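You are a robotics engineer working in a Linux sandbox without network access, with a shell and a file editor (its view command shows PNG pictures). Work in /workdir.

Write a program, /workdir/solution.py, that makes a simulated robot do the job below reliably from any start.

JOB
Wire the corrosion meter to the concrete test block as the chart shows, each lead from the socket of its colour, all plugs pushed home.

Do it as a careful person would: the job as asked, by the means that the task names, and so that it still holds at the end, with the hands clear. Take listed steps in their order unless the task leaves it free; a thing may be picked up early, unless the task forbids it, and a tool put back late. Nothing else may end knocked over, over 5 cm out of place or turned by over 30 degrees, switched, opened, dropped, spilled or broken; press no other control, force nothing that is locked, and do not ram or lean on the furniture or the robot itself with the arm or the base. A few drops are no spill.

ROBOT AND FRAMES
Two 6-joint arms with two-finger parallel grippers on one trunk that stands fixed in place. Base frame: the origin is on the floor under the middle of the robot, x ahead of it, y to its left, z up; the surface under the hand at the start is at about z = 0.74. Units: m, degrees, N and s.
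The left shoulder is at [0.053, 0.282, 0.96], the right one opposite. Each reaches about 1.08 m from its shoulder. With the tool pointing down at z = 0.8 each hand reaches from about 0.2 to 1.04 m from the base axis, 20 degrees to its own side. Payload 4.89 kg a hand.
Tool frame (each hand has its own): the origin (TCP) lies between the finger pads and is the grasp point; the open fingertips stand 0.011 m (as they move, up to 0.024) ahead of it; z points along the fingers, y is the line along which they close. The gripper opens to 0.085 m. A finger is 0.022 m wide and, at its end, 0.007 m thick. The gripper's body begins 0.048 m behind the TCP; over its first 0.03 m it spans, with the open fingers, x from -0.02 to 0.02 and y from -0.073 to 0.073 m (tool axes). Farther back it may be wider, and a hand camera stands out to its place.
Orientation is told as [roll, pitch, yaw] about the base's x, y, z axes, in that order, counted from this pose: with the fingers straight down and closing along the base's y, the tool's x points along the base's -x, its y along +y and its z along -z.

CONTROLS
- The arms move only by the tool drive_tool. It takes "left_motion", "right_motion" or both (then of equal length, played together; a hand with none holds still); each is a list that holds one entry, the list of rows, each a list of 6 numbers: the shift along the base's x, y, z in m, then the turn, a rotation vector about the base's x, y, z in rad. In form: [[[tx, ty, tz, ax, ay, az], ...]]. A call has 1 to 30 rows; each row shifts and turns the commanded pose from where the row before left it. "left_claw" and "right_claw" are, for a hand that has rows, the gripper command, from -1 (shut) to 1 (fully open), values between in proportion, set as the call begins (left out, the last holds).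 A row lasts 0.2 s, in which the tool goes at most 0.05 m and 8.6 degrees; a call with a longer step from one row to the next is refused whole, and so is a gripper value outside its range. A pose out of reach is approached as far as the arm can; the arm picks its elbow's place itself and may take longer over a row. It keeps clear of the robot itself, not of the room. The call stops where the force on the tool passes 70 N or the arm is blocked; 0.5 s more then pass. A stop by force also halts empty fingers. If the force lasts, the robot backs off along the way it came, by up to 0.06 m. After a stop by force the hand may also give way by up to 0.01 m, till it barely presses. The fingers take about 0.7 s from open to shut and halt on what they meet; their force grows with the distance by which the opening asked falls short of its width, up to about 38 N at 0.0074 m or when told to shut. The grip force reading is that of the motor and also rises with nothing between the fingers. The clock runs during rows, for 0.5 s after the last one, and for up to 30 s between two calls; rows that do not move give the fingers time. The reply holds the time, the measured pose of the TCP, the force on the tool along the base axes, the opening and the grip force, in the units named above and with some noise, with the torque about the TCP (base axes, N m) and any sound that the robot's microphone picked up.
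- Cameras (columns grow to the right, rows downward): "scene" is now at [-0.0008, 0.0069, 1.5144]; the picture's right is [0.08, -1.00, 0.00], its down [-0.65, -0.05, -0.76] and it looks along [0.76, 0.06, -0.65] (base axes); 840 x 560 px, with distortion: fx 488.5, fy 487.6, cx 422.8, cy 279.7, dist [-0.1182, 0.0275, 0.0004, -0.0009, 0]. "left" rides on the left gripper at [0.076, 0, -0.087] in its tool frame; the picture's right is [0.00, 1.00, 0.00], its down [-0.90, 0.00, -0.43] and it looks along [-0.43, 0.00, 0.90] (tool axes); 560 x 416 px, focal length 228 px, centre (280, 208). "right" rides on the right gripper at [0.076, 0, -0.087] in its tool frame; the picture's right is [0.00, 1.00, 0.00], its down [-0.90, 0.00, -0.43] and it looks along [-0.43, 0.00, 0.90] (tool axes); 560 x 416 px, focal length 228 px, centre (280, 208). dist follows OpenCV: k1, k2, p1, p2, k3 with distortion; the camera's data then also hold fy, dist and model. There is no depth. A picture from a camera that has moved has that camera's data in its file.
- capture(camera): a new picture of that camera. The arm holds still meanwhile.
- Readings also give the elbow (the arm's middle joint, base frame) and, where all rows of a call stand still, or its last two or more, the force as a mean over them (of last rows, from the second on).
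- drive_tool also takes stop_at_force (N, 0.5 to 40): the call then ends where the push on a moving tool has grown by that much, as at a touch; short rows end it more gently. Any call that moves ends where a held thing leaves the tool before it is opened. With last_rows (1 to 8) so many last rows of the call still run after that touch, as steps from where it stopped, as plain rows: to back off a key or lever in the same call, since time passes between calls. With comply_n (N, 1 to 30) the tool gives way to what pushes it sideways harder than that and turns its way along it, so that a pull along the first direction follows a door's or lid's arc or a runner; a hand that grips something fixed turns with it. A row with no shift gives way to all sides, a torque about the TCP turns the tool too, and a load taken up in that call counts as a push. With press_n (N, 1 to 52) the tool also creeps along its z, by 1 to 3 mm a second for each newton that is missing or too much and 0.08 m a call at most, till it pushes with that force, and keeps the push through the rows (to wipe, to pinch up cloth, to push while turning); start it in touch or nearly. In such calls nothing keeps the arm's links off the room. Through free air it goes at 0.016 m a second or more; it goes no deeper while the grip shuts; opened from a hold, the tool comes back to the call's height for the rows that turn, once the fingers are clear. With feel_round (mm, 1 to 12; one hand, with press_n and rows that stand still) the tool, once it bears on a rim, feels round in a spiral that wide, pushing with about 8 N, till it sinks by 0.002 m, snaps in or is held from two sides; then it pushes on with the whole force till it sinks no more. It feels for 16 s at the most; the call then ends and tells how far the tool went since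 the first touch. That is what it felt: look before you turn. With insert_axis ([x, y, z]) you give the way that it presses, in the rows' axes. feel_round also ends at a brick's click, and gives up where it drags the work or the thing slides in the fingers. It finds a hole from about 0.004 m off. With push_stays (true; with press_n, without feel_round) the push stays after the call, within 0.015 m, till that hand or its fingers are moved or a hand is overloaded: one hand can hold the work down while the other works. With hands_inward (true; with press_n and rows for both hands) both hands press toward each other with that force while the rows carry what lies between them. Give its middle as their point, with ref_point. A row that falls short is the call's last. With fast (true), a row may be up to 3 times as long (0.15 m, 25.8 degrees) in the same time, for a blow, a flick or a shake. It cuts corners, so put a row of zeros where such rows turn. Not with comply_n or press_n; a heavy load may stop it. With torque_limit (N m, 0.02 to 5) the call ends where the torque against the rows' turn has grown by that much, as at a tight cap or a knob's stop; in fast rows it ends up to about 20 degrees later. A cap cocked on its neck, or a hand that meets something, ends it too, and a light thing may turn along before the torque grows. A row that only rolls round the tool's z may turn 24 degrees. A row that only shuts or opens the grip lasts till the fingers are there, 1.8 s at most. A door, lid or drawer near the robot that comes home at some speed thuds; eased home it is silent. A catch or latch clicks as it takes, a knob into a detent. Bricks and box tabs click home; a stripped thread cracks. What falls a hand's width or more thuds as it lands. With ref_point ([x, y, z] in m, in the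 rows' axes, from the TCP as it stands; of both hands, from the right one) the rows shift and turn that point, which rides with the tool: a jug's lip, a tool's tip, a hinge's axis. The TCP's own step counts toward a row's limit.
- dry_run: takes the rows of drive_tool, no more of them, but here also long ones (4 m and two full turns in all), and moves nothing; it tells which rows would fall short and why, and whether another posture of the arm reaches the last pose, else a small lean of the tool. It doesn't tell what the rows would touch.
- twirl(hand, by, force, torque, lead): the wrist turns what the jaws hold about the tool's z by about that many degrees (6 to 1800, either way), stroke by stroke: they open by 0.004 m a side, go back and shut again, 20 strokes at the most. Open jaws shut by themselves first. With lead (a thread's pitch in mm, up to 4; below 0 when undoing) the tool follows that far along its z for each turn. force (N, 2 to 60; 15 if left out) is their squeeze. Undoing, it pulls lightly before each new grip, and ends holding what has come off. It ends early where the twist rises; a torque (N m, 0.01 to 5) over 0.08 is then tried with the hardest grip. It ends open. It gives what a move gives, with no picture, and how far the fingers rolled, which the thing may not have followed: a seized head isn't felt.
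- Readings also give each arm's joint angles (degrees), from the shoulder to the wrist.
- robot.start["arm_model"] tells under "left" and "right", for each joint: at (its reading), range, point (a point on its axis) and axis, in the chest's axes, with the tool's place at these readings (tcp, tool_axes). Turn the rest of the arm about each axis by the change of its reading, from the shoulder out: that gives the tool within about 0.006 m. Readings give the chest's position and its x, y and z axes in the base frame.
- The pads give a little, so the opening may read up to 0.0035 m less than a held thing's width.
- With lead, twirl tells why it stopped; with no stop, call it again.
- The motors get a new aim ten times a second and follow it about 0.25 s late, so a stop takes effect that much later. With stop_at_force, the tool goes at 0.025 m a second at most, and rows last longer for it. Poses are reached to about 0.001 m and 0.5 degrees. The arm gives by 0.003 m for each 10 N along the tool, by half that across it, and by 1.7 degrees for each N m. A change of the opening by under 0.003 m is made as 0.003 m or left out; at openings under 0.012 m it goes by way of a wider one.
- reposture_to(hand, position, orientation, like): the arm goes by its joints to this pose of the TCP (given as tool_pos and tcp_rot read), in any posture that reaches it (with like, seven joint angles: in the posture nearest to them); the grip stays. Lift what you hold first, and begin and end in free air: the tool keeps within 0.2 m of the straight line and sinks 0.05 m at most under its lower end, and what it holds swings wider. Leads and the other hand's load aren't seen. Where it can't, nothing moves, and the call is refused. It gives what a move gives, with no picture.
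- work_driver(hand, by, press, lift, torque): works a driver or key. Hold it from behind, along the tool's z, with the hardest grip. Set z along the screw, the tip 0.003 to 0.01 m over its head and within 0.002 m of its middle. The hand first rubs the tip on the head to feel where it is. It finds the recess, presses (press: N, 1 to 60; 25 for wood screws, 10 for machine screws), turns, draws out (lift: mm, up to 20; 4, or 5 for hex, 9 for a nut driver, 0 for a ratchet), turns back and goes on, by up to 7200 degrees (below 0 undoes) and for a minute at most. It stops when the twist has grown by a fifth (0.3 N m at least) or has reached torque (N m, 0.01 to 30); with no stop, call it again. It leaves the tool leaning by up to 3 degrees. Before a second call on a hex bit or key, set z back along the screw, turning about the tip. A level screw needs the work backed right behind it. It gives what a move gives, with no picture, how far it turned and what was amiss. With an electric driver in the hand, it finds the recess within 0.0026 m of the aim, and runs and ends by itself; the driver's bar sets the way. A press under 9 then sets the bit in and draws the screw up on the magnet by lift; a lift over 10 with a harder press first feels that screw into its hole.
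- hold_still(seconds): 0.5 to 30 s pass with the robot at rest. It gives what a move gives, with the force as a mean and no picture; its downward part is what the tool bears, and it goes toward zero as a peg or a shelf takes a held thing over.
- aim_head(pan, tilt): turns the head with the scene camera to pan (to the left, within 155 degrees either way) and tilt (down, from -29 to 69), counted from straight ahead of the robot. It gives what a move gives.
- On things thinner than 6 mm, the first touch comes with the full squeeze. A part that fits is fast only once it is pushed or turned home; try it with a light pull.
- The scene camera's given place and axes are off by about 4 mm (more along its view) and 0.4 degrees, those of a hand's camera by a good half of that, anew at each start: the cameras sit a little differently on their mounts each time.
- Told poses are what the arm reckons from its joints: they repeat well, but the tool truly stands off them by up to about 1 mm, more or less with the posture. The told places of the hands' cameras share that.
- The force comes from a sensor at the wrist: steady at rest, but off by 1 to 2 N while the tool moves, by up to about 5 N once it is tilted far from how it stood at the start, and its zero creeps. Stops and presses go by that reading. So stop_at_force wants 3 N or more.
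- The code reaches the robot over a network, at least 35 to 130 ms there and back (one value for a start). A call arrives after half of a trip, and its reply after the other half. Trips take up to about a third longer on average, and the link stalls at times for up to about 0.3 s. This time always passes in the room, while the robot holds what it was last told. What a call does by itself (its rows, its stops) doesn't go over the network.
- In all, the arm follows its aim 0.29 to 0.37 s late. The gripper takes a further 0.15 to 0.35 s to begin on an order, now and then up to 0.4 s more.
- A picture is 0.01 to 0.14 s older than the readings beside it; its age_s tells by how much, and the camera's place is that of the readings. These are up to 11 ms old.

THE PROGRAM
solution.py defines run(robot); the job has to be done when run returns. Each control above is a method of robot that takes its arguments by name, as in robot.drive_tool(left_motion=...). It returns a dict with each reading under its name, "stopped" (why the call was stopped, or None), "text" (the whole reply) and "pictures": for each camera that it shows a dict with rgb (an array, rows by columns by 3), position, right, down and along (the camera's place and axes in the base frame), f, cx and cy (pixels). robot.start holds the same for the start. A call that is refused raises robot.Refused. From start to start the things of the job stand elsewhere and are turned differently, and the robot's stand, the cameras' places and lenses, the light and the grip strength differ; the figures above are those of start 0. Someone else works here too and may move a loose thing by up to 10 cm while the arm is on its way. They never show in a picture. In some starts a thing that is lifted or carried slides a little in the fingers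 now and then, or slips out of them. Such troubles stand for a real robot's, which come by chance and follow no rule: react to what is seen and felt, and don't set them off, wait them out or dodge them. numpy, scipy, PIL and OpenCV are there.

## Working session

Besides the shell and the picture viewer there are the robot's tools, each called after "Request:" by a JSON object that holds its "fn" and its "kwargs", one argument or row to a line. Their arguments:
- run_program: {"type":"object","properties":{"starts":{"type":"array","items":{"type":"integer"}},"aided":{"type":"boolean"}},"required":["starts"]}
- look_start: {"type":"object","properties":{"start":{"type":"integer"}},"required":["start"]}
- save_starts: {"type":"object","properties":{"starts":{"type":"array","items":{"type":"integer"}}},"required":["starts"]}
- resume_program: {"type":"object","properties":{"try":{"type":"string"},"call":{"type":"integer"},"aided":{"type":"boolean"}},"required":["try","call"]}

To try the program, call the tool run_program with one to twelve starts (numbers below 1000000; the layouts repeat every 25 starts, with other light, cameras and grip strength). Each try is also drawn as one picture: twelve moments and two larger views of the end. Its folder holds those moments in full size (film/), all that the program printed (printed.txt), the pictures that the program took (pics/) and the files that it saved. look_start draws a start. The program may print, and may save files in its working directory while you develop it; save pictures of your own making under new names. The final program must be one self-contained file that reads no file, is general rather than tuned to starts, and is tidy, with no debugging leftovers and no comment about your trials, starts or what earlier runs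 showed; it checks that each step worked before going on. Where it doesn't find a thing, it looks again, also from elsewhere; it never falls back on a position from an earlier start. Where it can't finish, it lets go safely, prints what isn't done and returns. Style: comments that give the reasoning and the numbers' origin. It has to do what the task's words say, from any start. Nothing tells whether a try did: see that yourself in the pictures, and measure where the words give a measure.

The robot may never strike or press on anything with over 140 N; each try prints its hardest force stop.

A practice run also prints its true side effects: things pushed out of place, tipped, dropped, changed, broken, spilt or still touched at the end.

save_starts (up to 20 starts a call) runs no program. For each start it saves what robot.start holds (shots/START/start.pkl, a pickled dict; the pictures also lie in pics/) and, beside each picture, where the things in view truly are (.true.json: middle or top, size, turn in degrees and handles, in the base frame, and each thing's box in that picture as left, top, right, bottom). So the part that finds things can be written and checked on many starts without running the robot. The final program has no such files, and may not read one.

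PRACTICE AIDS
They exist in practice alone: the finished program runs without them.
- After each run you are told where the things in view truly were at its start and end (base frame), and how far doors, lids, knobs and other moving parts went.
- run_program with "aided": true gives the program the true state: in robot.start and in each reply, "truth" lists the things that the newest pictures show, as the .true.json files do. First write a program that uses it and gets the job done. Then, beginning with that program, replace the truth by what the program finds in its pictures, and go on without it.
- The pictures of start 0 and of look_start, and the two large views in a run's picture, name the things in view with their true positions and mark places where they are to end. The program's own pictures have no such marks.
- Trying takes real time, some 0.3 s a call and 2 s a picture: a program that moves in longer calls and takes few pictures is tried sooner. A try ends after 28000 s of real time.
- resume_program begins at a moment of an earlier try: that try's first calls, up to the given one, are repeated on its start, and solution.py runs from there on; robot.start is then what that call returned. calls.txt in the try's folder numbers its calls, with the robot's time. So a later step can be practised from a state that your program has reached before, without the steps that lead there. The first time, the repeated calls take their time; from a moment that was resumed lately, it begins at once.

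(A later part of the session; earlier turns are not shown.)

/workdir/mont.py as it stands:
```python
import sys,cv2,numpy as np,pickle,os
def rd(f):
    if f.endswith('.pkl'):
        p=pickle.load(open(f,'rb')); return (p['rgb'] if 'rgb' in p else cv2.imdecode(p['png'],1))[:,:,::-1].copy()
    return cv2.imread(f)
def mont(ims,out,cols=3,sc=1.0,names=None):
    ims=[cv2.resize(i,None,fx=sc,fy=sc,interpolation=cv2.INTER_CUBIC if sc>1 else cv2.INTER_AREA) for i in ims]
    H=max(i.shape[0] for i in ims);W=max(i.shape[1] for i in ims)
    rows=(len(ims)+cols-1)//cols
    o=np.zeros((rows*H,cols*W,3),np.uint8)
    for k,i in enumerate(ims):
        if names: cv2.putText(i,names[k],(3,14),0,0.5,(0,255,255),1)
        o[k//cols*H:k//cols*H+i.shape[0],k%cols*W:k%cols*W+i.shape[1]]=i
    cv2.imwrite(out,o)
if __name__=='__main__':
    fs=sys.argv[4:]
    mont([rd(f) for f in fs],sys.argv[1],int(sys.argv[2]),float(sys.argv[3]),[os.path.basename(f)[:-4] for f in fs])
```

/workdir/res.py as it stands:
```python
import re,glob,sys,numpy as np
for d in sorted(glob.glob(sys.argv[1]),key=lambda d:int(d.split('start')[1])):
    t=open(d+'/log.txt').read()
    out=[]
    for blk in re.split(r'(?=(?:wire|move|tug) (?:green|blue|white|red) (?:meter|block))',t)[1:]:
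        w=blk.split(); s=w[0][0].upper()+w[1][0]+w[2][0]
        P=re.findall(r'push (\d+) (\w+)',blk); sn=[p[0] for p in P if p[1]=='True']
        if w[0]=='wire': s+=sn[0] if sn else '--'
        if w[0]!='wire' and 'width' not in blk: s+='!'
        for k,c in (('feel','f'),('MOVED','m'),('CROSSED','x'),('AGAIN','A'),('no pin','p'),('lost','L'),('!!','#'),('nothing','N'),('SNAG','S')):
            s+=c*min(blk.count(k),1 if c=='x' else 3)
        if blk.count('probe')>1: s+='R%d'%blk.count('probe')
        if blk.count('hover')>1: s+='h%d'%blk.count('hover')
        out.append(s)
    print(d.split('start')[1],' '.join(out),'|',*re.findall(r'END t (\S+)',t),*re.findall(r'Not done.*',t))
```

Request:
{"fn": "run_program", "kwargs": {
  "starts": [21,23,24,1011,2014,3019,4002,5003,6005,7006,8007,9008],
  "aided": true
}}

```text
start 21: the program ran to its end; ended at 494 s after 271 calls; force stops 0; side effects: none; picture: runs/012_start21/film.png
truly, at the start (base frame, m): meter lead middle [0.704, 0.048, 0.742]; banana plug middle [0.735, 0.339, 0.746], turned 127.0 degrees; banana plug middle [0.672, -0.243, 0.746], turned 68.0 degrees; meter lead middle [0.779, 0.006, 0.742]; banana plug middle [0.778, 0.299, 0.746], turned 59.0 degrees; banana plug middle [0.78, -0.287, 0.746], turned 84.0 degrees; meter lead middle [0.641, -0.1, 0.742]; banana plug middle [0.646, 0.193, 0.746], turned 70.0 degrees; banana plug middle [0.637, -0.393, 0.746], turned 92.0 degrees; meter lead middle [0.744, -0.144, 0.743]; banana plug middle [0.663, 0.133, 0.747], turned -59.0 degrees; banana plug middle [0.788, -0.433, 0.746], turned 174.0 degrees
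truly, at the end (base frame, m): meter lead middle [0.702, -0.05, 0.758]; banana plug middle [0.808, 0.16, 0.79], turned 73.0 degrees; banana plug middle [0.808, -0.26, 0.79], turned -144.0 degrees; meter lead middle [0.745, -0.087, 0.756]; banana plug middle [0.808, 0.11, 0.79], turned 84.0 degrees; banana plug middle [0.808, -0.31, 0.79], turned -114.0 degrees; meter lead middle [0.682, -0.094, 0.758]; banana plug middle [0.808, 0.06, 0.79], turned 52.0 degrees; banana plug middle [0.808, -0.16, 0.79], turned -118.0 degrees; meter lead middle [0.771, -0.161, 0.792]; banana plug middle [0.808, 0.01, 0.79], turned 93.0 degrees; banana plug middle [0.808, -0.21, 0.79], turned -113.0 degrees; spool spacer middle [0.67, 0.491, 0.747], turned 90.0 degrees; guard rod middle [0.876, 0.471, 0.818], turned 90.0 degrees
END t 493.9 [4, 4]

start 23: the program ran to its end; ended at 449 s after 254 calls; force stops 0; side effects: none; picture: runs/012_start23/film.png
truly, at the start (base frame, m): meter lead middle [0.724, -0.173, 0.743]; banana plug middle [0.677, 0.115, 0.746], turned 16.0 degrees; banana plug middle [0.766, -0.462, 0.746], turned 166.0 degrees; meter lead middle [0.733, 0.046, 0.743]; banana plug middle [0.709, 0.333, 0.746], turned -8.0 degrees; banana plug middle [0.762, -0.242, 0.746], turned -126.0 degrees; meter lead middle [0.64, -0.138, 0.742]; banana plug middle [0.637, 0.155, 0.746], turned 67.0 degrees; banana plug middle [0.643, -0.431, 0.746], turned 94.0 degrees; meter lead middle [0.753, -0.032, 0.743]; banana plug middle [0.768, 0.259, 0.746], turned 85.0 degrees; banana plug middle [0.73, -0.323, 0.746], turned 130.0 degrees
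truly, at the end (base frame, m): meter lead middle [0.71, -0.06, 0.759]; banana plug middle [0.808, 0.16, 0.79], turned 50.0 degrees; banana plug middle [0.808, -0.26, 0.79], turned 116.0 degrees; meter lead middle [0.723, -0.083, 0.761]; banana plug middle [0.808, 0.11, 0.79], turned 99.0 degrees; banana plug middle [0.808, -0.31, 0.79], turned -104.0 degrees; meter lead middle [0.664, -0.059, 0.759]; banana plug middle [0.808, 0.06, 0.79], turned 68.0 degrees; banana plug middle [0.808, -0.16, 0.79], turned 152.0 degrees; meter lead middle [0.723, -0.066, 0.762]; banana plug middle [0.808, 0.01, 0.79], turned 100.0 degrees; banana plug middle [0.808, -0.21, 0.79], turned 84.0 degrees; spool spacer middle [0.67, 0.491, 0.747], turned 90.0 degrees; guard rod middle [0.876, 0.471, 0.818], turned 90.0 degrees
END t 448.6 [4, 4]

start 24: the program ran to its end; ended at 477 s after 267 calls; force stops 0; side effects: none; picture: runs/012_start24/film.png
truly, at the start (base frame, m): meter lead middle [0.675, -0.125, 0.742]; banana plug middle [0.68, 0.168, 0.746], turned 82.0 degrees; banana plug middle [0.67, -0.418, 0.746], turned 69.0 degrees; meter lead middle [0.726, 0.015, 0.742]; banana plug middle [0.768, 0.303, 0.746], turned -11.0 degrees; banana plug middle [0.689, -0.274, 0.746], turned -34.0 degrees; meter lead middle [0.61, -0.031, 0.742]; banana plug middle [0.612, 0.262, 0.746], turned 66.0 degrees; banana plug middle [0.607, -0.324, 0.746], turned 93.0 degrees; meter lead middle [0.763, -0.149, 0.742]; banana plug middle [0.721, 0.134, 0.747], turned -72.0 degrees; banana plug middle [0.772, -0.435, 0.746], turned -146.0 degrees; guard rod middle [0.876, 0.471, 0.818], turned 90.0 degrees; spool spacer middle [0.67, 0.491, 0.747], turned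 90.0 degrees; spool spacer middle [0.735, 0.522, 0.747], turned 90.0 degrees; guard rod middle [0.876, 0.53, 0.818], turned 90.0 degrees
truly, at the end (base frame, m): meter lead middle [0.702, -0.055, 0.759]; banana plug middle [0.808, 0.16, 0.79], turned 15.0 degrees; banana plug middle [0.808, -0.26, 0.79], turned 97.0 degrees; meter lead middle [0.705, -0.096, 0.758]; banana plug middle [0.808, 0.11, 0.79], turned -7.0 degrees; banana plug middle [0.808, -0.31, 0.79], turned 119.0 degrees; meter lead middle [0.662, -0.05, 0.76]; banana plug middle [0.808, 0.06, 0.79], turned 90.0 degrees; banana plug middle [0.808, -0.16, 0.79], turned -171.0 degrees; meter lead middle [0.665, -0.104, 0.759]; banana plug middle [0.808, 0.01, 0.79], turned 52.0 degrees; banana plug middle [0.808, -0.21, 0.79], turned 128.0 degrees; spool spacer middle [0.67, 0.491, 0.747], turned 90.0 degrees; guard rod middle [0.876, 0.471, 0.818], turned 90.0 degrees
END t 477.4 [4, 4]

start 1011: the program ran to its end; ended at 592 s after 323 calls; force stops 0; side effects: none; picture: runs/012_start1011/film.png
truly, at the start (base frame, m): meter lead middle [0.683, -0.079, 0.742]; banana plug middle [0.727, 0.208, 0.746], turned 50.0 degrees; banana plug middle [0.68, -0.371, 0.746], turned 73.0 degrees; meter lead middle [0.785, 0.069, 0.742]; banana plug middle [0.77, 0.362, 0.746], turned 68.0 degrees; banana plug middle [0.801, -0.223, 0.746], turned 81.0 degrees; meter lead middle [0.649, 0.009, 0.742]; banana plug middle [0.668, 0.301, 0.746], turned 58.0 degrees; banana plug middle [0.632, -0.284, 0.746], turned 87.0 degrees; meter lead middle [0.763, -0.133, 0.743]; banana plug middle [0.809, 0.156, 0.747], turned -108.0 degrees; banana plug middle [0.745, -0.426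, 0.746], turned 105.0 degrees
truly, at the end (base frame, m): meter lead middle [0.723, -0.076, 0.759]; banana plug middle [0.808, 0.16, 0.79], turned 62.0 degrees; banana plug middle [0.808, -0.26, 0.79], turned 159.0 degrees; meter lead middle [0.711, -0.094, 0.763]; banana plug middle [0.808, 0.11, 0.79], turned 33.0 degrees; banana plug middle [0.808, -0.31, 0.79], turned 90.0 degrees; meter lead middle [0.695, -0.115, 0.76]; banana plug middle [0.808, 0.06, 0.79], turned 69.0 degrees; banana plug middle [0.808, -0.16, 0.79], turned 124.0 degrees; meter lead middle [0.709, -0.159, 0.771]; banana plug middle [0.808, 0.01, 0.79], turned 69.0 degrees; banana plug middle [0.808, -0.21, 0.79], turned 171.0 degrees; spool spacer middle [0.67, 0.491, 0.747], turned 90.0 degrees; guard rod middle [0.876, 0.472, 0.818], turned 90.0 degrees
END t 591.6 [4, 4]

start 2014: the program ran to its end; ended at 613 s after 366 calls; force stops 0; side effects: none; picture: runs/012_start2014/film.png
truly, at the start (base frame, m): meter lead middle [0.723, 0.061, 0.742]; banana plug middle [0.746, 0.353, 0.746], turned 80.0 degrees; banana plug middle [0.7, -0.231, 0.746], turned 67.0 degrees; meter lead middle [0.802, 0.005, 0.743]; banana plug middle [0.801, 0.295, 0.746], turned -143.0 degrees; banana plug middle [0.816, -0.284, 0.749], turned 1.0 degrees; meter lead middle [0.656, 0.084, 0.742]; banana plug middle [0.649, 0.377, 0.746], turned 68.0 degrees; banana plug middle [0.664, -0.209, 0.746], turned 95.0 degrees; meter lead middle [0.787, -0.08, 0.744]; banana plug middle [0.785, 0.208, 0.746], turned -27.0 degrees; banana plug middle [0.811, -0.37, 0.746], turned 135.0 degrees; guard rod middle [0.925, 0.523, 0.818], turned 90.0 degrees; spool spacer middle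 [0.719, 0.542, 0.747], turned 90.0 degrees
truly, at the end (base frame, m): meter lead middle [0.75, 0.001, 0.761]; banana plug middle [0.857, 0.211, 0.79], turned 62.0 degrees; banana plug middle [0.858, -0.209, 0.79], turned -138.0 degrees; meter lead middle [0.761, -0.049, 0.758]; banana plug middle [0.857, 0.161, 0.79], turned 88.0 degrees; banana plug middle [0.858, -0.259, 0.79], turned -117.0 degrees; meter lead middle [0.717, -0.026, 0.758]; banana plug middle [0.857, 0.111, 0.79], turned 65.0 degrees; banana plug middle [0.857, -0.109, 0.79], turned -87.0 degrees; meter lead middle [0.763, -0.087, 0.753]; banana plug middle [0.857, 0.061, 0.79], turned 53.0 degrees; banana plug middle [0.858, -0.159, 0.79], turned 91.0 degrees; spool spacer middle [0.719, 0.542, 0.747], turned 90.0 degrees; guard rod middle [0.925, 0.523, 0.818], turned 90.0 degrees
END t 612.5 [4, 4]

start 3019: the program ran to its end; ended at 463 s after 257 calls; force stops 0; side effects: none; picture: runs/012_start3019/film.png
truly, at the start (base frame, m): meter lead middle [0.757, -0.091, 0.742]; banana plug middle [0.708, 0.198, 0.746], turned 107.0 degrees; banana plug middle [0.805, -0.38, 0.746], turned 99.0 degrees; meter lead middle [0.713, -0.076, 0.744]; banana plug middle [0.666, 0.211, 0.746], turned -21.0 degrees; banana plug middle [0.764, -0.361, 0.747], turned -75.0 degrees; meter lead middle [0.627, -0.209, 0.742]; banana plug middle [0.614, 0.084, 0.746], turned 69.0 degrees; banana plug middle [0.64, -0.502, 0.746], turned 96.0 degrees; meter lead middle [0.741, -0.259, 0.742]; banana plug middle [0.717, 0.028, 0.746], turned -66.0 degrees; banana plug middle [0.764, -0.549, 0.746], turned -180.0 degrees
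truly, at the end (base frame, m): meter lead middle [0.714, -0.152, 0.755]; banana plug middle [0.808, 0.06, 0.79], turned 70.0 degrees; banana plug middle [0.808, -0.36, 0.79], turned -91.0 degrees; meter lead middle [0.705, -0.187, 0.759]; banana plug middle [0.808, 0.01, 0.79], turned 68.0 degrees; banana plug middle [0.808, -0.41, 0.79], turned 101.0 degrees; meter lead middle [0.663, -0.158, 0.759]; banana plug middle [0.808, -0.04, 0.79], turned 45.0 degrees; banana plug middle [0.808, -0.26, 0.79], turned 118.0 degrees; meter lead middle [0.722, -0.269, 0.757]; banana plug middle [0.808, -0.09, 0.79], turned 72.0 degrees; banana plug middle [0.808, -0.31, 0.79], turned 151.0 degrees; spool spacer middle [0.67, 0.391, 0.747], turned 90.0 degrees; guard rod middle [0.876, 0.372, 0.818], turned 90.0 degrees
END t 463.3 [4, 4]

start 4002: the program ran to its end; ended at 737 s after 398 calls; force stops 8, the hardest at 101 N; side effects: none; picture: runs/012_start4002/film.png
truly, at the start (base frame, m): meter lead middle [0.815, 0.071, 0.743]; banana plug middle [0.78, 0.359, 0.746], turned -142.0 degrees; banana plug middle [0.861, -0.215, 0.746], turned -34.0 degrees; meter lead middle [0.827, -0.034, 0.743]; banana plug middle [0.803, 0.256, 0.749], turned -166.0 degrees; banana plug middle [0.842, -0.325, 0.746], turned 6.0 degrees; meter lead middle [0.685, 0.114, 0.742]; banana plug middle [0.696, 0.407, 0.746], turned 64.0 degrees; banana plug middle [0.675, -0.179, 0.746], turned 92.0 degrees; meter lead middle [0.77, -0.022, 0.742]; banana plug middle [0.734, 0.268, 0.746], turned 73.0 degrees; banana plug middle [0.806, -0.313, 0.746], turned 133.0 degrees
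truly, at the end (base frame, m): meter lead middle [0.755, 0.005, 0.767]; banana plug middle [0.857, 0.211, 0.79], turned 84.0 degrees; banana plug middle [0.858, -0.209, 0.79], turned -24.0 degrees; meter lead middle [0.753, -0.039, 0.763]; banana plug middle [0.857, 0.161, 0.79], turned 80.0 degrees; banana plug middle [0.858, -0.259, 0.79], turned -145.0 degrees; meter lead middle [0.734, 0.026, 0.766]; banana plug middle [0.857, 0.111, 0.79], turned 80.0 degrees; banana plug middle [0.858, -0.109, 0.79], turned 102.0 degrees; meter lead middle [0.745, 0.005, 0.77]; banana plug middle [0.857, 0.061, 0.79], turned 86.0 degrees; banana plug middle [0.857, -0.159, 0.79], turned -92.0 degrees; spool spacer middle [0.719, 0.542, 0.747], turned 90.0 degrees; guard rod middle [0.925, 0.523, 0.818], turned 90.0 degrees
END t 737.0 [4, 4]

start 5003: the program ran to its end; ended at 518 s after 284 calls; force stops 0; side effects: none; picture: runs/012_start5003/film.png
truly, at the start (base frame, m): meter lead middle [0.639, 0.025, 0.743]; banana plug middle [0.673, 0.314, 0.746], turned 24.0 degrees; banana plug middle [0.603, -0.265, 0.746], turned 175.0 degrees; meter lead middle [0.79, 0.045, 0.744]; banana plug middle [0.812, 0.337, 0.746], turned 3.0 degrees; banana plug middle [0.784, -0.246, 0.749], turned -177.0 degrees; meter lead middle [0.644, -0.097, 0.743]; banana plug middle [0.628, 0.195, 0.746], turned -46.0 degrees; banana plug middle [0.662, -0.388, 0.746], turned 108.0 degrees; meter lead middle [0.788, -0.108, 0.743]; banana plug middle [0.781, 0.182, 0.747], turned -93.0 degrees; banana plug middle [0.802, -0.398, 0.746], turned 2.0 degrees
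truly, at the end (base frame, m): meter lead middle [0.7, -0.051, 0.765]; banana plug middle [0.808, 0.16, 0.79], turned -24.0 degrees; banana plug middle [0.808, -0.26, 0.79], turned 108.0 degrees; meter lead middle [0.706, -0.089, 0.759]; banana plug middle [0.808, 0.11, 0.79], turned 56.0 degrees; banana plug middle [0.808, -0.31, 0.79], turned -121.0 degrees; meter lead middle [0.682, -0.084, 0.757]; banana plug middle [0.808, 0.06, 0.79], turned -71.0 degrees; banana plug middle [0.808, -0.16, 0.79], turned 139.0 degrees; meter lead middle [0.684, -0.12, 0.757]; banana plug middle [0.808, 0.01, 0.79], turned 93.0 degrees; banana plug middle [0.808, -0.21, 0.79], turned 111.0 degrees; spool spacer middle [0.67, 0.491, 0.747], turned 90.0 degrees; guard rod middle [0.876, 0.471, 0.818], turned 90.0 degrees
END t 518.0 [4, 4]

start 6005: the program ran to its end; ended at 430 s after 243 calls; force stops 0; side effects: none; picture: runs/012_start6005/film.png
truly, at the start (base frame, m): meter lead middle [0.732, -0.156, 0.744]; banana plug middle [0.667, 0.118, 0.746], turned -73.0 degrees; banana plug middle [0.784, -0.438, 0.746], turned -78.0 degrees; meter lead middle [0.737, 0.003, 0.743]; banana plug middle [0.714, 0.295, 0.746], turned 59.0 degrees; banana plug middle [0.738, -0.288, 0.746], turned -70.0 degrees; meter lead middle [0.631, -0.014, 0.742]; banana plug middle [0.629, 0.279, 0.746], turned 67.0 degrees; banana plug middle [0.634, -0.307, 0.746], turned 94.0 degrees; meter lead middle [0.703, -0.103, 0.743]; banana plug middle [0.701, 0.189, 0.746], turned 45.0 degrees; banana plug middle [0.706, -0.394, 0.746], turned 162.0 degrees
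truly, at the end (base frame, m): meter lead middle [0.716, -0.063, 0.756]; banana plug middle [0.808, 0.16, 0.79], turned 77.0 degrees; banana plug middle [0.808, -0.26, 0.79], turned -140.0 degrees; meter lead middle [0.729, -0.081, 0.766]; banana plug middle [0.808, 0.11, 0.79], turned 176.0 degrees; banana plug middle [0.808, -0.31, 0.79], turned 55.0 degrees; meter lead middle [0.663, -0.055, 0.757]; banana plug middle [0.808, 0.06, 0.79], turned 72.0 degrees; banana plug middle [0.808, -0.16, 0.79], turned -145.0 degrees; meter lead middle [0.694, -0.085, 0.759]; banana plug middle [0.808, 0.01, 0.79], turned 94.0 degrees; banana plug middle [0.808, -0.21, 0.79], turned 110.0 degrees
END t 430.4 [4, 4]

start 7006: the program ran to its end; ended at 469 s after 269 calls; force stops 0; side effects: none; picture: runs/012_start7006/film.png
truly, at the start (base frame, m): meter lead middle [0.7, -0.168, 0.742]; banana plug middle [0.662, 0.123, 0.746], turned 92.0 degrees; banana plug middle [0.739, -0.458, 0.746], turned 79.0 degrees; meter lead middle [0.775, -0.059, 0.742]; banana plug middle [0.771, 0.233, 0.746], turned 8.0 degrees; banana plug middle [0.774, -0.348, 0.746], turned 166.0 degrees; meter lead middle [0.612, -0.113, 0.742]; banana plug middle [0.624, 0.18, 0.746], turned 64.0 degrees; banana plug middle [0.601, -0.406, 0.746], turned 92.0 degrees; meter lead middle [0.766, -0.155, 0.743]; banana plug middle [0.724, 0.134, 0.746], turned 19.0 degrees; banana plug middle [0.81, -0.444, 0.746], turned 176.0 degrees
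truly, at the end (base frame, m): meter lead middle [0.712, -0.064, 0.758]; banana plug middle [0.808, 0.16, 0.79], turned 81.0 degrees; banana plug middle [0.808, -0.26, 0.79], turned 116.0 degrees; meter lead middle [0.71, -0.104, 0.757]; banana plug middle [0.808, 0.11, 0.79], turned 70.0 degrees; banana plug middle [0.808, -0.31, 0.79], turned 5.0 degrees; meter lead middle [0.664, -0.061, 0.759]; banana plug middle [0.808, 0.06, 0.79], turned 62.0 degrees; banana plug middle [0.808, -0.16, 0.79], turned -149.0 degrees; meter lead middle [0.665, -0.11, 0.758]; banana plug middle [0.808, 0.01, 0.79], turned -58.0 degrees; banana plug middle [0.808, -0.21, 0.79], turned 131.0 degrees; guard rod middle [0.876, 0.471, 0.818], turned 90.0 degrees
END t 468.9 [4, 4]

start 8007: the program ran to its end; ended at 494 s after 272 calls; force stops 0; side effects: none; picture: runs/012_start8007/film.png
truly, at the start (base frame, m): meter lead middle [0.66, -0.025, 0.742]; banana plug middle [0.657, 0.265, 0.746], turned -55.0 degrees; banana plug middle [0.657, -0.316, 0.746], turned -23.0 degrees; meter lead middle [0.793, -0.03, 0.742]; banana plug middle [0.805, 0.263, 0.746], turned 58.0 degrees; banana plug middle [0.78, -0.322, 0.746], turned 82.0 degrees; meter lead middle [0.61, -0.194, 0.742]; banana plug middle [0.638, 0.088, 0.746], turned -28.0 degrees; banana plug middle [0.604, -0.482, 0.746], turned 101.0 degrees; meter lead middle [0.725, -0.079, 0.742]; banana plug middle [0.745, 0.213, 0.746], turned 62.0 degrees; banana plug middle [0.705, -0.371, 0.746], turned 122.0 degrees
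truly, at the end (base frame, m): meter lead middle [0.7, -0.094, 0.762]; banana plug middle [0.808, 0.11, 0.79], turned 83.0 degrees; banana plug middle [0.808, -0.31, 0.79], turned 171.0 degrees; meter lead middle [0.706, -0.15, 0.759]; banana plug middle [0.808, 0.06, 0.79], turned 73.0 degrees; banana plug middle [0.808, -0.36, 0.79], turned -86.0 degrees; meter lead middle [0.663, -0.106, 0.759]; banana plug middle [0.808, 0.01, 0.79], turned 10.0 degrees; banana plug middle [0.808, -0.21, 0.79], turned 109.0 degrees; meter lead middle [0.699, -0.117, 0.765]; banana plug middle [0.808, -0.04, 0.79], turned 84.0 degrees; banana plug middle [0.808, -0.26, 0.79], turned 88.0 degrees; spool spacer middle [0.67, 0.441, 0.747], turned 90.0 degrees; guard rod middle [0.876, 0.422, 0.818], turned 90.0 degrees
END t 493.8 [4, 4]

start 9008: the program ran to its end; ended at 513 s after 283 calls; force stops 1, the hardest at 77 N; side effects: none; picture: runs/012_start9008/film.png
truly, at the start (base frame, m): meter lead middle [0.654, -0.039, 0.743]; banana plug middle [0.644, 0.25, 0.746], turned 174.0 degrees; banana plug middle [0.667, -0.33, 0.746], turned -5.0 degrees; meter lead middle [0.767, -0.173, 0.742]; banana plug middle [0.784, 0.119, 0.746], turned 57.0 degrees; banana plug middle [0.75, -0.466, 0.746], turned 82.0 degrees; meter lead middle [0.637, -0.134, 0.743]; banana plug middle [0.651, 0.154, 0.75], turned 9.0 degrees; banana plug middle [0.634, -0.424, 0.746], turned -91.0 degrees; meter lead middle [0.742, -0.005, 0.742]; banana plug middle [0.758, 0.288, 0.746], turned 63.0 degrees; banana plug middle [0.725, -0.297, 0.746], turned 123.0 degrees
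truly, at the end (base frame, m): meter lead middle [0.741, -0.097, 0.771]; banana plug middle [0.808, 0.11, 0.79], turned -75.0 degrees; banana plug middle [0.808, -0.31, 0.79], turned -111.0 degrees; meter lead middle [0.711, -0.163, 0.756]; banana plug middle [0.808, 0.06, 0.79], turned 85.0 degrees; banana plug middle [0.808, -0.36, 0.79], turned 130.0 degrees; meter lead middle [0.662, -0.1, 0.761]; banana plug middle [0.808, 0.01, 0.79], turned 65.0 degrees; banana plug middle [0.808, -0.21, 0.79], turned 13.0 degrees; meter lead middle [0.742, -0.085, 0.762]; banana plug middle [0.808, -0.04, 0.79], turned 88.0 degrees; banana plug middle [0.808, -0.26, 0.79], turned 71.0 degrees; guard rod middle [0.876, 0.421, 0.818], turned 90.0 degrees
END t 513.0 [4, 4]
```

```bash
cd /workdir && python3 res.py 'runs/012*'; cat > sh.sh <<'E'
#!/bin/bash
sed -E 's/"(left|right) joints allow[^"]*",? ?//g; s/the force on the tool changed by as much as was asked; the commanded pose now lies on the row.s line, as far along as the tool got/TOUCH/; s/\(the readings are from after the stop\)//; s/the commanded pose is now the measured one//' | cut -c1-280
E
chmod +x sh.sh; grep -h -B3 '!!' runs/012_start9008/log.txt runs/012_start4002/log.txt | ./sh.sh | head -60
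```

```text
21 Mbb Mrb Wwb20 Wwm20 Wrb20 Wrm34 Wbm28m Wbb20f Wgm28m Wgb20xA | 493.9
23 Mbb Mrm Wwb20 Wwm20 Wrm20 Wrb20 Wbm20 Wbb20m Wgb20 Wgm20m | 448.6
24 Mrb Wrb28 Wrm20 Wwb20 Wwm20 Wbm20 Wbb20 Wgb20 Wgm20AA | 477.4
1011 Mbb Mrm Wwm20 Wwb20xp Wrb20 Wrm20 Wgb20 Wgm20 Wbm20 Wbb--xS Tbbx Wbb--S Wbb-- Tbb Wbb20m | 591.6
2014 Mbm Mbb Wwm-- Wrb20 Wrm20x Wgm20 Wgb28 Wwb20 Wbb20 Mbm! Mbm! Tbm Mbm! Mbm! Tbm Wwm20 Wbm-- Mbm Tbmx Wbm20 | 612.5
3019 Mgb Mbb Wrb20 Wrm20 Wwb20 Wwm20 Wgm20 Wgb28fmxp Wbm28 Wbb20m | 463.3
4002 Mgb Mbm Mbm Mbb Mrb Wwm28 Wwb28 Wrm28 Wrb20 Wgm20fm Wgb--S Wgb--S Tgb## Mgb!### Mgb!### Tgb Wbm28m Wbb28 Wgb20fm | 737.0
5003 Mbm Mbb Mrmx Mrb Wrb20 Wrm34 Wwb20 Wwm20 Wbm20 Wbb20 Wgb20 Wgm20 | 518.0
6005 Mgb Wwm28 Wwb20 Wrb28 Wrm28 Wgb20 Wgm20 Wbm20 Wbb20 | 430.4
7006 Mbm Mbb Mrb Wwb20 Wwm20 Wrb28 Wrm20 Wgb20 Wgm20 Wbm20 Wbb20 | 468.9
8007 Mbm Mbb Mrm Wwb20 Wwm20 Wrm20 Wrb28f Wbm20m Wbb20 Wgm28 Wgb34 | 493.8
9008 Mbm Mbb Wrm20 Wrb20 Wwb28 Wwm--mp Wwm20 Wgm20 Wgb20 Wbb20 Wbm20x# | 513.0
[71]   probe True [ 3.4 -0.1 -0.1] [-0.5 -0.4  0.2]
   push 20 True [17.9 -0.2  0.3] [-0.1 -0.5 -0.1]
   push 34 True [18.3 -0.2  0.3] [-3.1  1.8  2. ]
   !! 270 ['stops so far: 1, the hardest at 77 N', 'stopped in row 3 (left hand): the force on the tool passed its limit at 77 N ; ']
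--
[66]   short 0.0036
   spot [ 0.768 -0.01   0.742] 87 end [ 0.757 -0.221  0.746] of 124
[67]   short 0.0004 width 0.0019
   !! 271 ['stops so far: 1, the hardest at 86 N', 'stopped in row 12 (left hand): the force on the tool passed its limit at 86 N ; ']
   !! 273 ['stops so far: 2, the hardest at 98 N', 'stopped in row 3 (left hand): the force on the tool passed its limit at 98 N ; ']
[68][69]move green block [0.791 0.012] -112 s0.96  of 3
   !! 276 ['stops so far: 3, the hardest at 98 N', 'stopped in row 3 (left hand): the force on the tool passed its limit at 80 N ; ']
   !! 279 ['stops so far: 4, the hardest at 101 N', 'stopped in row 3 (left hand): the force on the tool passed its limit at 101 N ; ']
   !! 282 ['stops so far: 5, the hardest at 101 N', 'stopped in row 3 (left hand): the force on the tool passed its limit at 89 N ; ']
[70][71]move green block [0.786 0.002] -116 s0.95  of 3
   !! 285 ['stops so far: 6, the hardest at 101 N', 'stopped in row 3 (left hand): the force on the tool passed its limit at 81 N ; ']
[72]   !! 289 ['stops so far: 7, the hardest at 101 N', 'stopped in row 3 (left hand): the force on the tool passed its limit at 88 N ; ']
   !! 292 ['stops so far: 8, the hardest at 101 N', 'stopped in row 3 (left hand): the force on the tool passed its limit at 89 N ; ']
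```

```bash
cd /workdir && sed -n '256,283p' runs/012_start9008/detail.txt | ./sh.sh; echo; sed -n '258,303p' runs/012_start4002/detail.txt | ./sh.sh
```

```text
256 l 466.9 {'stop_at_force': 6} [0.7173, 0.0801, 0.7691] [0.1, -12.9, 90.7] [0.8, 0.0, -0.3] 0.0244 0.1 []
257 l 468.4 {'left_claw': -1.0} [0.7175, 0.0801, 0.7692] [0.1, -12.9, 90.7] [1.4, 0.3, -0.4] 0.0129 41.6 []
258 l 472.2 {'stop_at_force': 8} [0.7172, 0.0811, 0.8381] [0.1, -12.9, 90.7] [2.2, 0.9, -2.8] 0.0129 41.5 []
259 l 478.9 {'stop_at_force': 8} [0.7062, 0.0579, 0.8354] [0.2, -0.2, 0.2] [1.3, 1.1, -0.5] 0.0132 42.0 []
260 shot 70 see_hold
261 l 482.4 {'stop_at_force': 8} [0.7565, 0.0599, 0.8252] [-0.1, -13.4, 0.4] [-0.3, 0.2, 0.7] 0.0132 42.0 []
262 l 483.7 {} [0.7726, 0.0595, 0.8124] [-0.2, -13.4, -0.1] [-0.4, -0.1, 0.2] 0.0132 42.3 []
263 l 484.8 {} [0.7715, 0.0597, 0.8125] [0.3, -13.6, -0.2] [-0.1, -0.7, 0.2] 0.0132 41.5 []
264 shot 71 insert
265 l 486.7 {'stop_at_force': 6} [0.7813, 0.0597, 0.8125] [0.3, -13.7, -0.2] [-0.5, -0.4, 0.2] 0.0132 41.6 []
266 l 489.9 {'stop_at_force': 20} [0.7958, 0.0596, 0.8129] [0.4, -12.9, -0.1] [-0.1, -0.5, -0.1] 0.0132 41.7 ['heard: snap', "stopped in row 13 (left hand): TOUCH"]
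267 l 492.1 {'stop_at_force': 34} [0.7962, 0.0596, 0.8129] [0.5, -12.1, 0.0] [-3.1, 1.8, 2.0] 0.0129 41.7 ["stopped in row 8 (left hand): TOUCH"]
268 l 493.8 {'left_claw': -0.43529411764705883} [0.7961, 0.0597, 0.8129] [0.5, -12.2, -0.1] [0.2, -0.3, 0.0] 0.0238 0.0 []
269 l 495.3 {} [0.7909, 0.0647, 0.8872] [0.0, -9.4, 0.9] [-13.3, 10.6, -37.5] 0.0248 3.5 []
270 l 496.6 {} [0.8233, 0.0581, 0.8879] [-0.3, 3.4, 2.1] [-12.5, 6.2, -12.7] 0.0244 2.4 ['stops so far: 1, the hardest at 77 N', 'stopped in row 3 (left hand): the force on the tool passed its limit at 77 N ; ']
271 shot 72 see_wired
272 l 498.3 {} [0.822, 0.059, 0.9058] [0.3, 3.2, 1.5] [-12.3, 6.4, -18.8] 0.0241 1.5 ['stops so far: 1, the hardest at 77 N']
273 l 500.0 {'left_claw': 1.0} [0.7294, 0.1219, 0.9865] [0.4, -1.9, -0.9] [0.5, -0.7, -0.1] 0.0848 0.1 ['stops so far: 1, the hardest at 77 N']
274 l 501.7 {} [0.8393, 0.0543, 0.9105] [0.3, 0.1, -0.1] [0.0, 0.1, 0.8] 0.0848 0.1 ['stops so far: 1, the hardest at 77 N']
275 shot 73 see_wired
276 l 504.0 {'left_claw': 1.0} [0.7263, 0.1245, 0.9809] [0.1, -0.2, 0.0] [0.6, -0.2, 0.0] 0.0848 0.1 ['stops so far: 1, the hardest at 77 N']
277 r 505.7 {} [0.8398, -0.3047, 0.9095] [-0.2, 0.1, 0.1] [-1.0, -0.9, 0.7] 0.0851 0.1 ['stops so far: 1, the hardest at 77 N']
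278 shot 74 see_wired
279 r 507.8 {'right_claw': 1.0} [0.7257, -0.3747, 0.9798] [-0.1, 0.0, 0.1] [0.0, -1.0, 0.7] 0.0851 0.0 ['stops so far: 1, the hardest at 77 N']
280 l 508.7 {'left_claw': 1} [0.726, 0.1246, 0.9803] [0.1, -0.1, -0.1] [0.2, 0.2, 0.4] 0.0848 0.1 ['stops so far: 1, the hardest at 77 N']
281 l 510.4 {'left_claw': 1.0} [0.6262, 0.1245, 1.0601] [0.1, -0.2, -0.1] [0.4, 0.9, 0.3] 0.0848 0.2 ['stops so far: 1, the hardest at 77 N']
282 r 511.3 {'right_claw': 1} [0.7258, -0.3748, 0.9796] [-0.1, 0.1, 0.1] [-0.3, -0.9, 0.5] 0.0851 0.0 ['stops so far: 1, the hardest at 77 N']
283 r 513.0 {'right_claw': 1.0} [0.6257, -0.375, 1.0594] [-0.1, 0.0, 0.1] [0.1, -0.6, 0.8] 0.0851 0.0 ['stops so far: 1, the hardest at 77 N']

258 r 478.5 {} [0.759, -0.0642, 0.8057] [-0.2, -12.9, 78.2] [-0.1, -0.7, -0.2] 0.0163 0.0 []
259 r 479.9 {} [0.7588, -0.0646, 0.91] [-0.2, -12.9, 78.2] [0.3, 0.2, -0.3] 0.0163 0.0 []
260 r 482.8 {'right_claw': 1.0} [0.7771, -0.3548, 0.9798] [-0.1, 0.3, 0.0] [0.0, 1.2, -0.3] 0.0851 0.1 []
261 l 486.2 {'left_claw': -0.6235294117647059} [0.7653, -0.0258, 0.9101] [0.2, -13.1, 86.8] [-0.2, 0.7, -0.6] 0.0157 0.1 []
262 l 487.7 {} [0.7676, -0.0253, 0.8061] [-0.2, -12.6, 87.4] [-0.1, 0.1, -0.3] 0.0157 0.0 []
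263 shot 67 take_cord
264 l 489.2 {} [0.7674, -0.0197, 0.7835] [-0.2, -12.6, 87.4] [0.2, 0.4, -0.6] 0.0157 0.0 []
265 l 490.9 {'stop_at_force': 6} [0.7686, -0.0156, 0.7663] [-0.2, -12.6, 87.4] [0.3, -0.3, 0.5] 0.0157 0.0 []
266 l 492.4 {'left_claw': -1.0} [0.7685, -0.0156, 0.7663] [-0.2, -12.6, 87.3] [0.1, 0.2, -0.3] 0.0019 38.7 []
267 l 493.7 {'stop_at_force': 8} [0.7683, -0.0154, 0.7778] [-0.2, -12.6, 87.4] [0.0, 0.2, -1.0] 0.0019 38.3 []
268 l 500.7 {'stop_at_force': 5} [0.7597, 0.135, 0.7776] [-0.2, -12.6, 87.4] [0.3, -1.1, -0.5] 0.0019 39.6 []
269 l 502.2 {'left_claw': -0.6235294117647059} [0.7597, 0.135, 0.7777] [-0.2, -12.6, 87.4] [-0.2, -0.5, -0.7] 0.016 0.1 []
270 l 503.8 {} [0.7603, 0.1322, 0.9043] [0.2, -12.2, 86.7] [5.5, -9.9, -13.6] 0.0163 0.7 []
271 l 507.5 {'left_claw': 1.0} [0.7703, 0.1943, 0.9392] [4.6, 0.8, 11.0] [3.9, -12.4, -15.4] 0.0851 1.7 ['stops so far: 1, the hardest at 86 N', 'stopped in row 12 (left hand): the force on the tool passed its limit at 86 N ; ']
272 r 509.6 {'right_claw': 1.0} [0.7768, -0.2739, 0.9799] [-0.2, 0.3, 0.1] [-1.3, -0.1, 0.1] 0.0851 0.0 ['stops so far: 1, the hardest at 86 N']
273 l 511.8 {'left_claw': 1.0} [0.7733, 0.1938, 0.9387] [2.7, 1.7, 3.2] [4.6, -12.6, -14.2] 0.0851 1.1 ['stops so far: 2, the hardest at 98 N', 'stopped in row 3 (left hand): the force on the tool passed its limit at 98 N ; ']
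274 shot 68 survey
275 shot 69 survey
276 l 516.2 {'left_claw': 1.0} [0.7731, 0.2036, 0.9289] [2.2, 1.9, 2.7] [5.0, -19.5, -12.3] 0.0856 1.8 ['stops so far: 3, the hardest at 98 N', 'stopped in row 3 (left hand): the force on the tool passed its limit at 80 N ; ']
277 r 519.6 {'right_claw': -0.05882352941176472} [0.7672, 0.023, 0.9084] [-0.2, -29.7, -22.3] [1.4, 0.8, 0.2] 0.0403 0.1 ['stops so far: 3, the hardest at 98 N']
278 r 521.0 {} [0.7646, 0.029, 0.8284] [3.5, -31.2, -23.5] [-3.7, 12.9, 34.1] 0.0429 10.4 ['stops so far: 3, the hardest at 98 N']
279 l 522.1 {'left_claw': 1.0} [0.7725, 0.1979, 0.924] [4.8, 0.1, 3.6] [4.8, -14.4, -15.7] 0.0851 1.3 ['stops so far: 4, the hardest at 101 N', 'stopped in row 3 (left hand): the force on the tool passed its limit at 101 N ; ']
280 r 523.5 {} [0.7657, 0.0325, 0.9167] [4.6, -31.5, -23.7] [1.2, 1.2, -1.0] 0.0397 0.1 ['stops so far: 4, the hardest at 101 N']
281 r 526.0 {'right_claw': 1.0} [0.7753, -0.2746, 0.9797] [0.0, -0.2, 0.1] [-0.3, 1.0, 0.2] 0.0851 0.1 ['stops so far: 4, the hardest at 101 N']
282 l 528.2 {'left_claw': 1.0} [0.7753, 0.1959, 0.9467] [0.6, 0.8, 0.9] [5.6, -15.2, -13.5] 0.0851 1.8 ['stops so far: 5, the hardest at 101 N', 'stopped in row 3 (left hand): the force on the tool passed its limit at 89 N ; ']
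283 shot 70 survey
284 shot 71 survey
285 l 532.7 {'left_claw': 1.0} [0.7762, 0.2062, 0.9365] [0.8, 0.6, 1.9] [5.1, -20.7, -11.8] 0.0856 1.6 ['stops so far: 6, the hardest at 101 N', 'stopped in row 3 (left hand): the force on the tool passed its limit at 81 N ; ']
286 r 535.2 {'right_claw': -0.05882352941176472} [0.7607, 0.0126, 0.9093] [0.0, -30.0, -26.2] [1.3, 1.2, -0.1] 0.04 0.1 ['stops so far: 6, the hardest at 101 N']
287 r 536.7 {} [0.7611, 0.013, 0.8073] [-0.2, -30.3, -26.0] [1.8, 1.0, 0.3] 0.04 0.1 ['stops so far: 6, the hardest at 101 N']
288 shot 72 approach
289 l 539.1 {'left_claw': 1.0} [0.7757, 0.1993, 0.9449] [1.2, 0.2, 1.5] [5.6, -16.5, -13.9] 0.0851 2.4 ['stops so far: 7, the hardest at 101 N', 'stopped in row 3 (left hand): the force on the tool passed its limit at 88 N ; ']
290 r 540.6 {} [0.7613, 0.0122, 0.9079] [-0.5, -30.1, -26.0] [1.0, -0.1, -3.7] 0.0397 0.0 ['stops so far: 7, the hardest at 101 N']
291 r 543.9 {'right_claw': 1.0} [0.776, -0.2734, 0.9817] [0.6, -0.3, 0.2] [-0.7, 0.1, 0.3] 0.0851 0.1 ['stops so far: 7, the hardest at 101 N']
292 l 545.9 {'left_claw': 1.0} [0.7762, 0.1969, 0.9472] [1.7, 0.5, 1.2] [5.3, -15.5, -13.8] 0.0851 2.2 ['stops so far: 8, the hardest at 101 N', 'stopped in row 3 (left hand): the force on the tool passed its limit at 89 N ; ']
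293 shot 73 survey
294 r 548.4 {'right_claw': 1.0} [0.7761, -0.2747, 0.9799] [-0.1, -0.2, 0.2] [-0.8, 1.0, 0.1] 0.0851 0.1 ['stops so far: 8, the hardest at 101 N']
295 shot 74 survey
296 l 551.7 {'left_claw': -0.6235294117647059} [0.7563, 0.0432, 0.9142] [-0.5, -13.2, -42.9] [1.0, 1.1, 0.3] 0.0163 0.1 ['stops so far: 8, the hardest at 101 N']
297 l 553.2 {} [0.756, 0.0395, 0.8051] [-0.4, -12.8, -42.0] [0.5, 0.5, 0.9] 0.0163 0.2 ['stops so far: 8, the hardest at 101 N']
298 shot 75 take_cord
299 l 555.1 {} [0.7557, 0.0394, 0.9096] [-0.4, -12.8, -41.8] [0.5, 1.2, 0.0] 0.0163 0.1 ['stops so far: 8, the hardest at 101 N']
300 l 556.4 {'left_claw': -0.6235294117647059} [0.7204, 0.0627, 0.9097] [-0.4, -12.9, -35.6] [0.7, 0.8, 0.6] 0.0163 0.0 ['stops so far: 8, the hardest at 101 N']
301 l 557.9 {} [0.7208, 0.0626, 0.8054] [-0.4, -12.8, -35.6] [0.5, 0.7, 0.7] 0.0163 0.1 ['stops so far: 8, the hardest at 101 N']
302 shot 76 take_cord
303 l 559.9 {} [0.7207, 0.0629, 0.9093] [-0.4, -12.8, -35.6] [0.5, 0.8, 0.4] 0.0163 0.0 ['stops so far: 8, the hardest at 101 N']
```

```bash
cd /workdir && d=runs/012_start9008; e=runs/012_start4002; python3 mont.py v/a.png 3 1.0 $d/shot069*.pkl $d/shot071*.pkl $d/shot072*.pkl $e/shot067*.pkl $e/shot068*.pkl $e/shot069*.pkl $e/shot070*.pkl $e/shot072*.pkl $e/shot073*.pkl
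```

```text
(no output)
```

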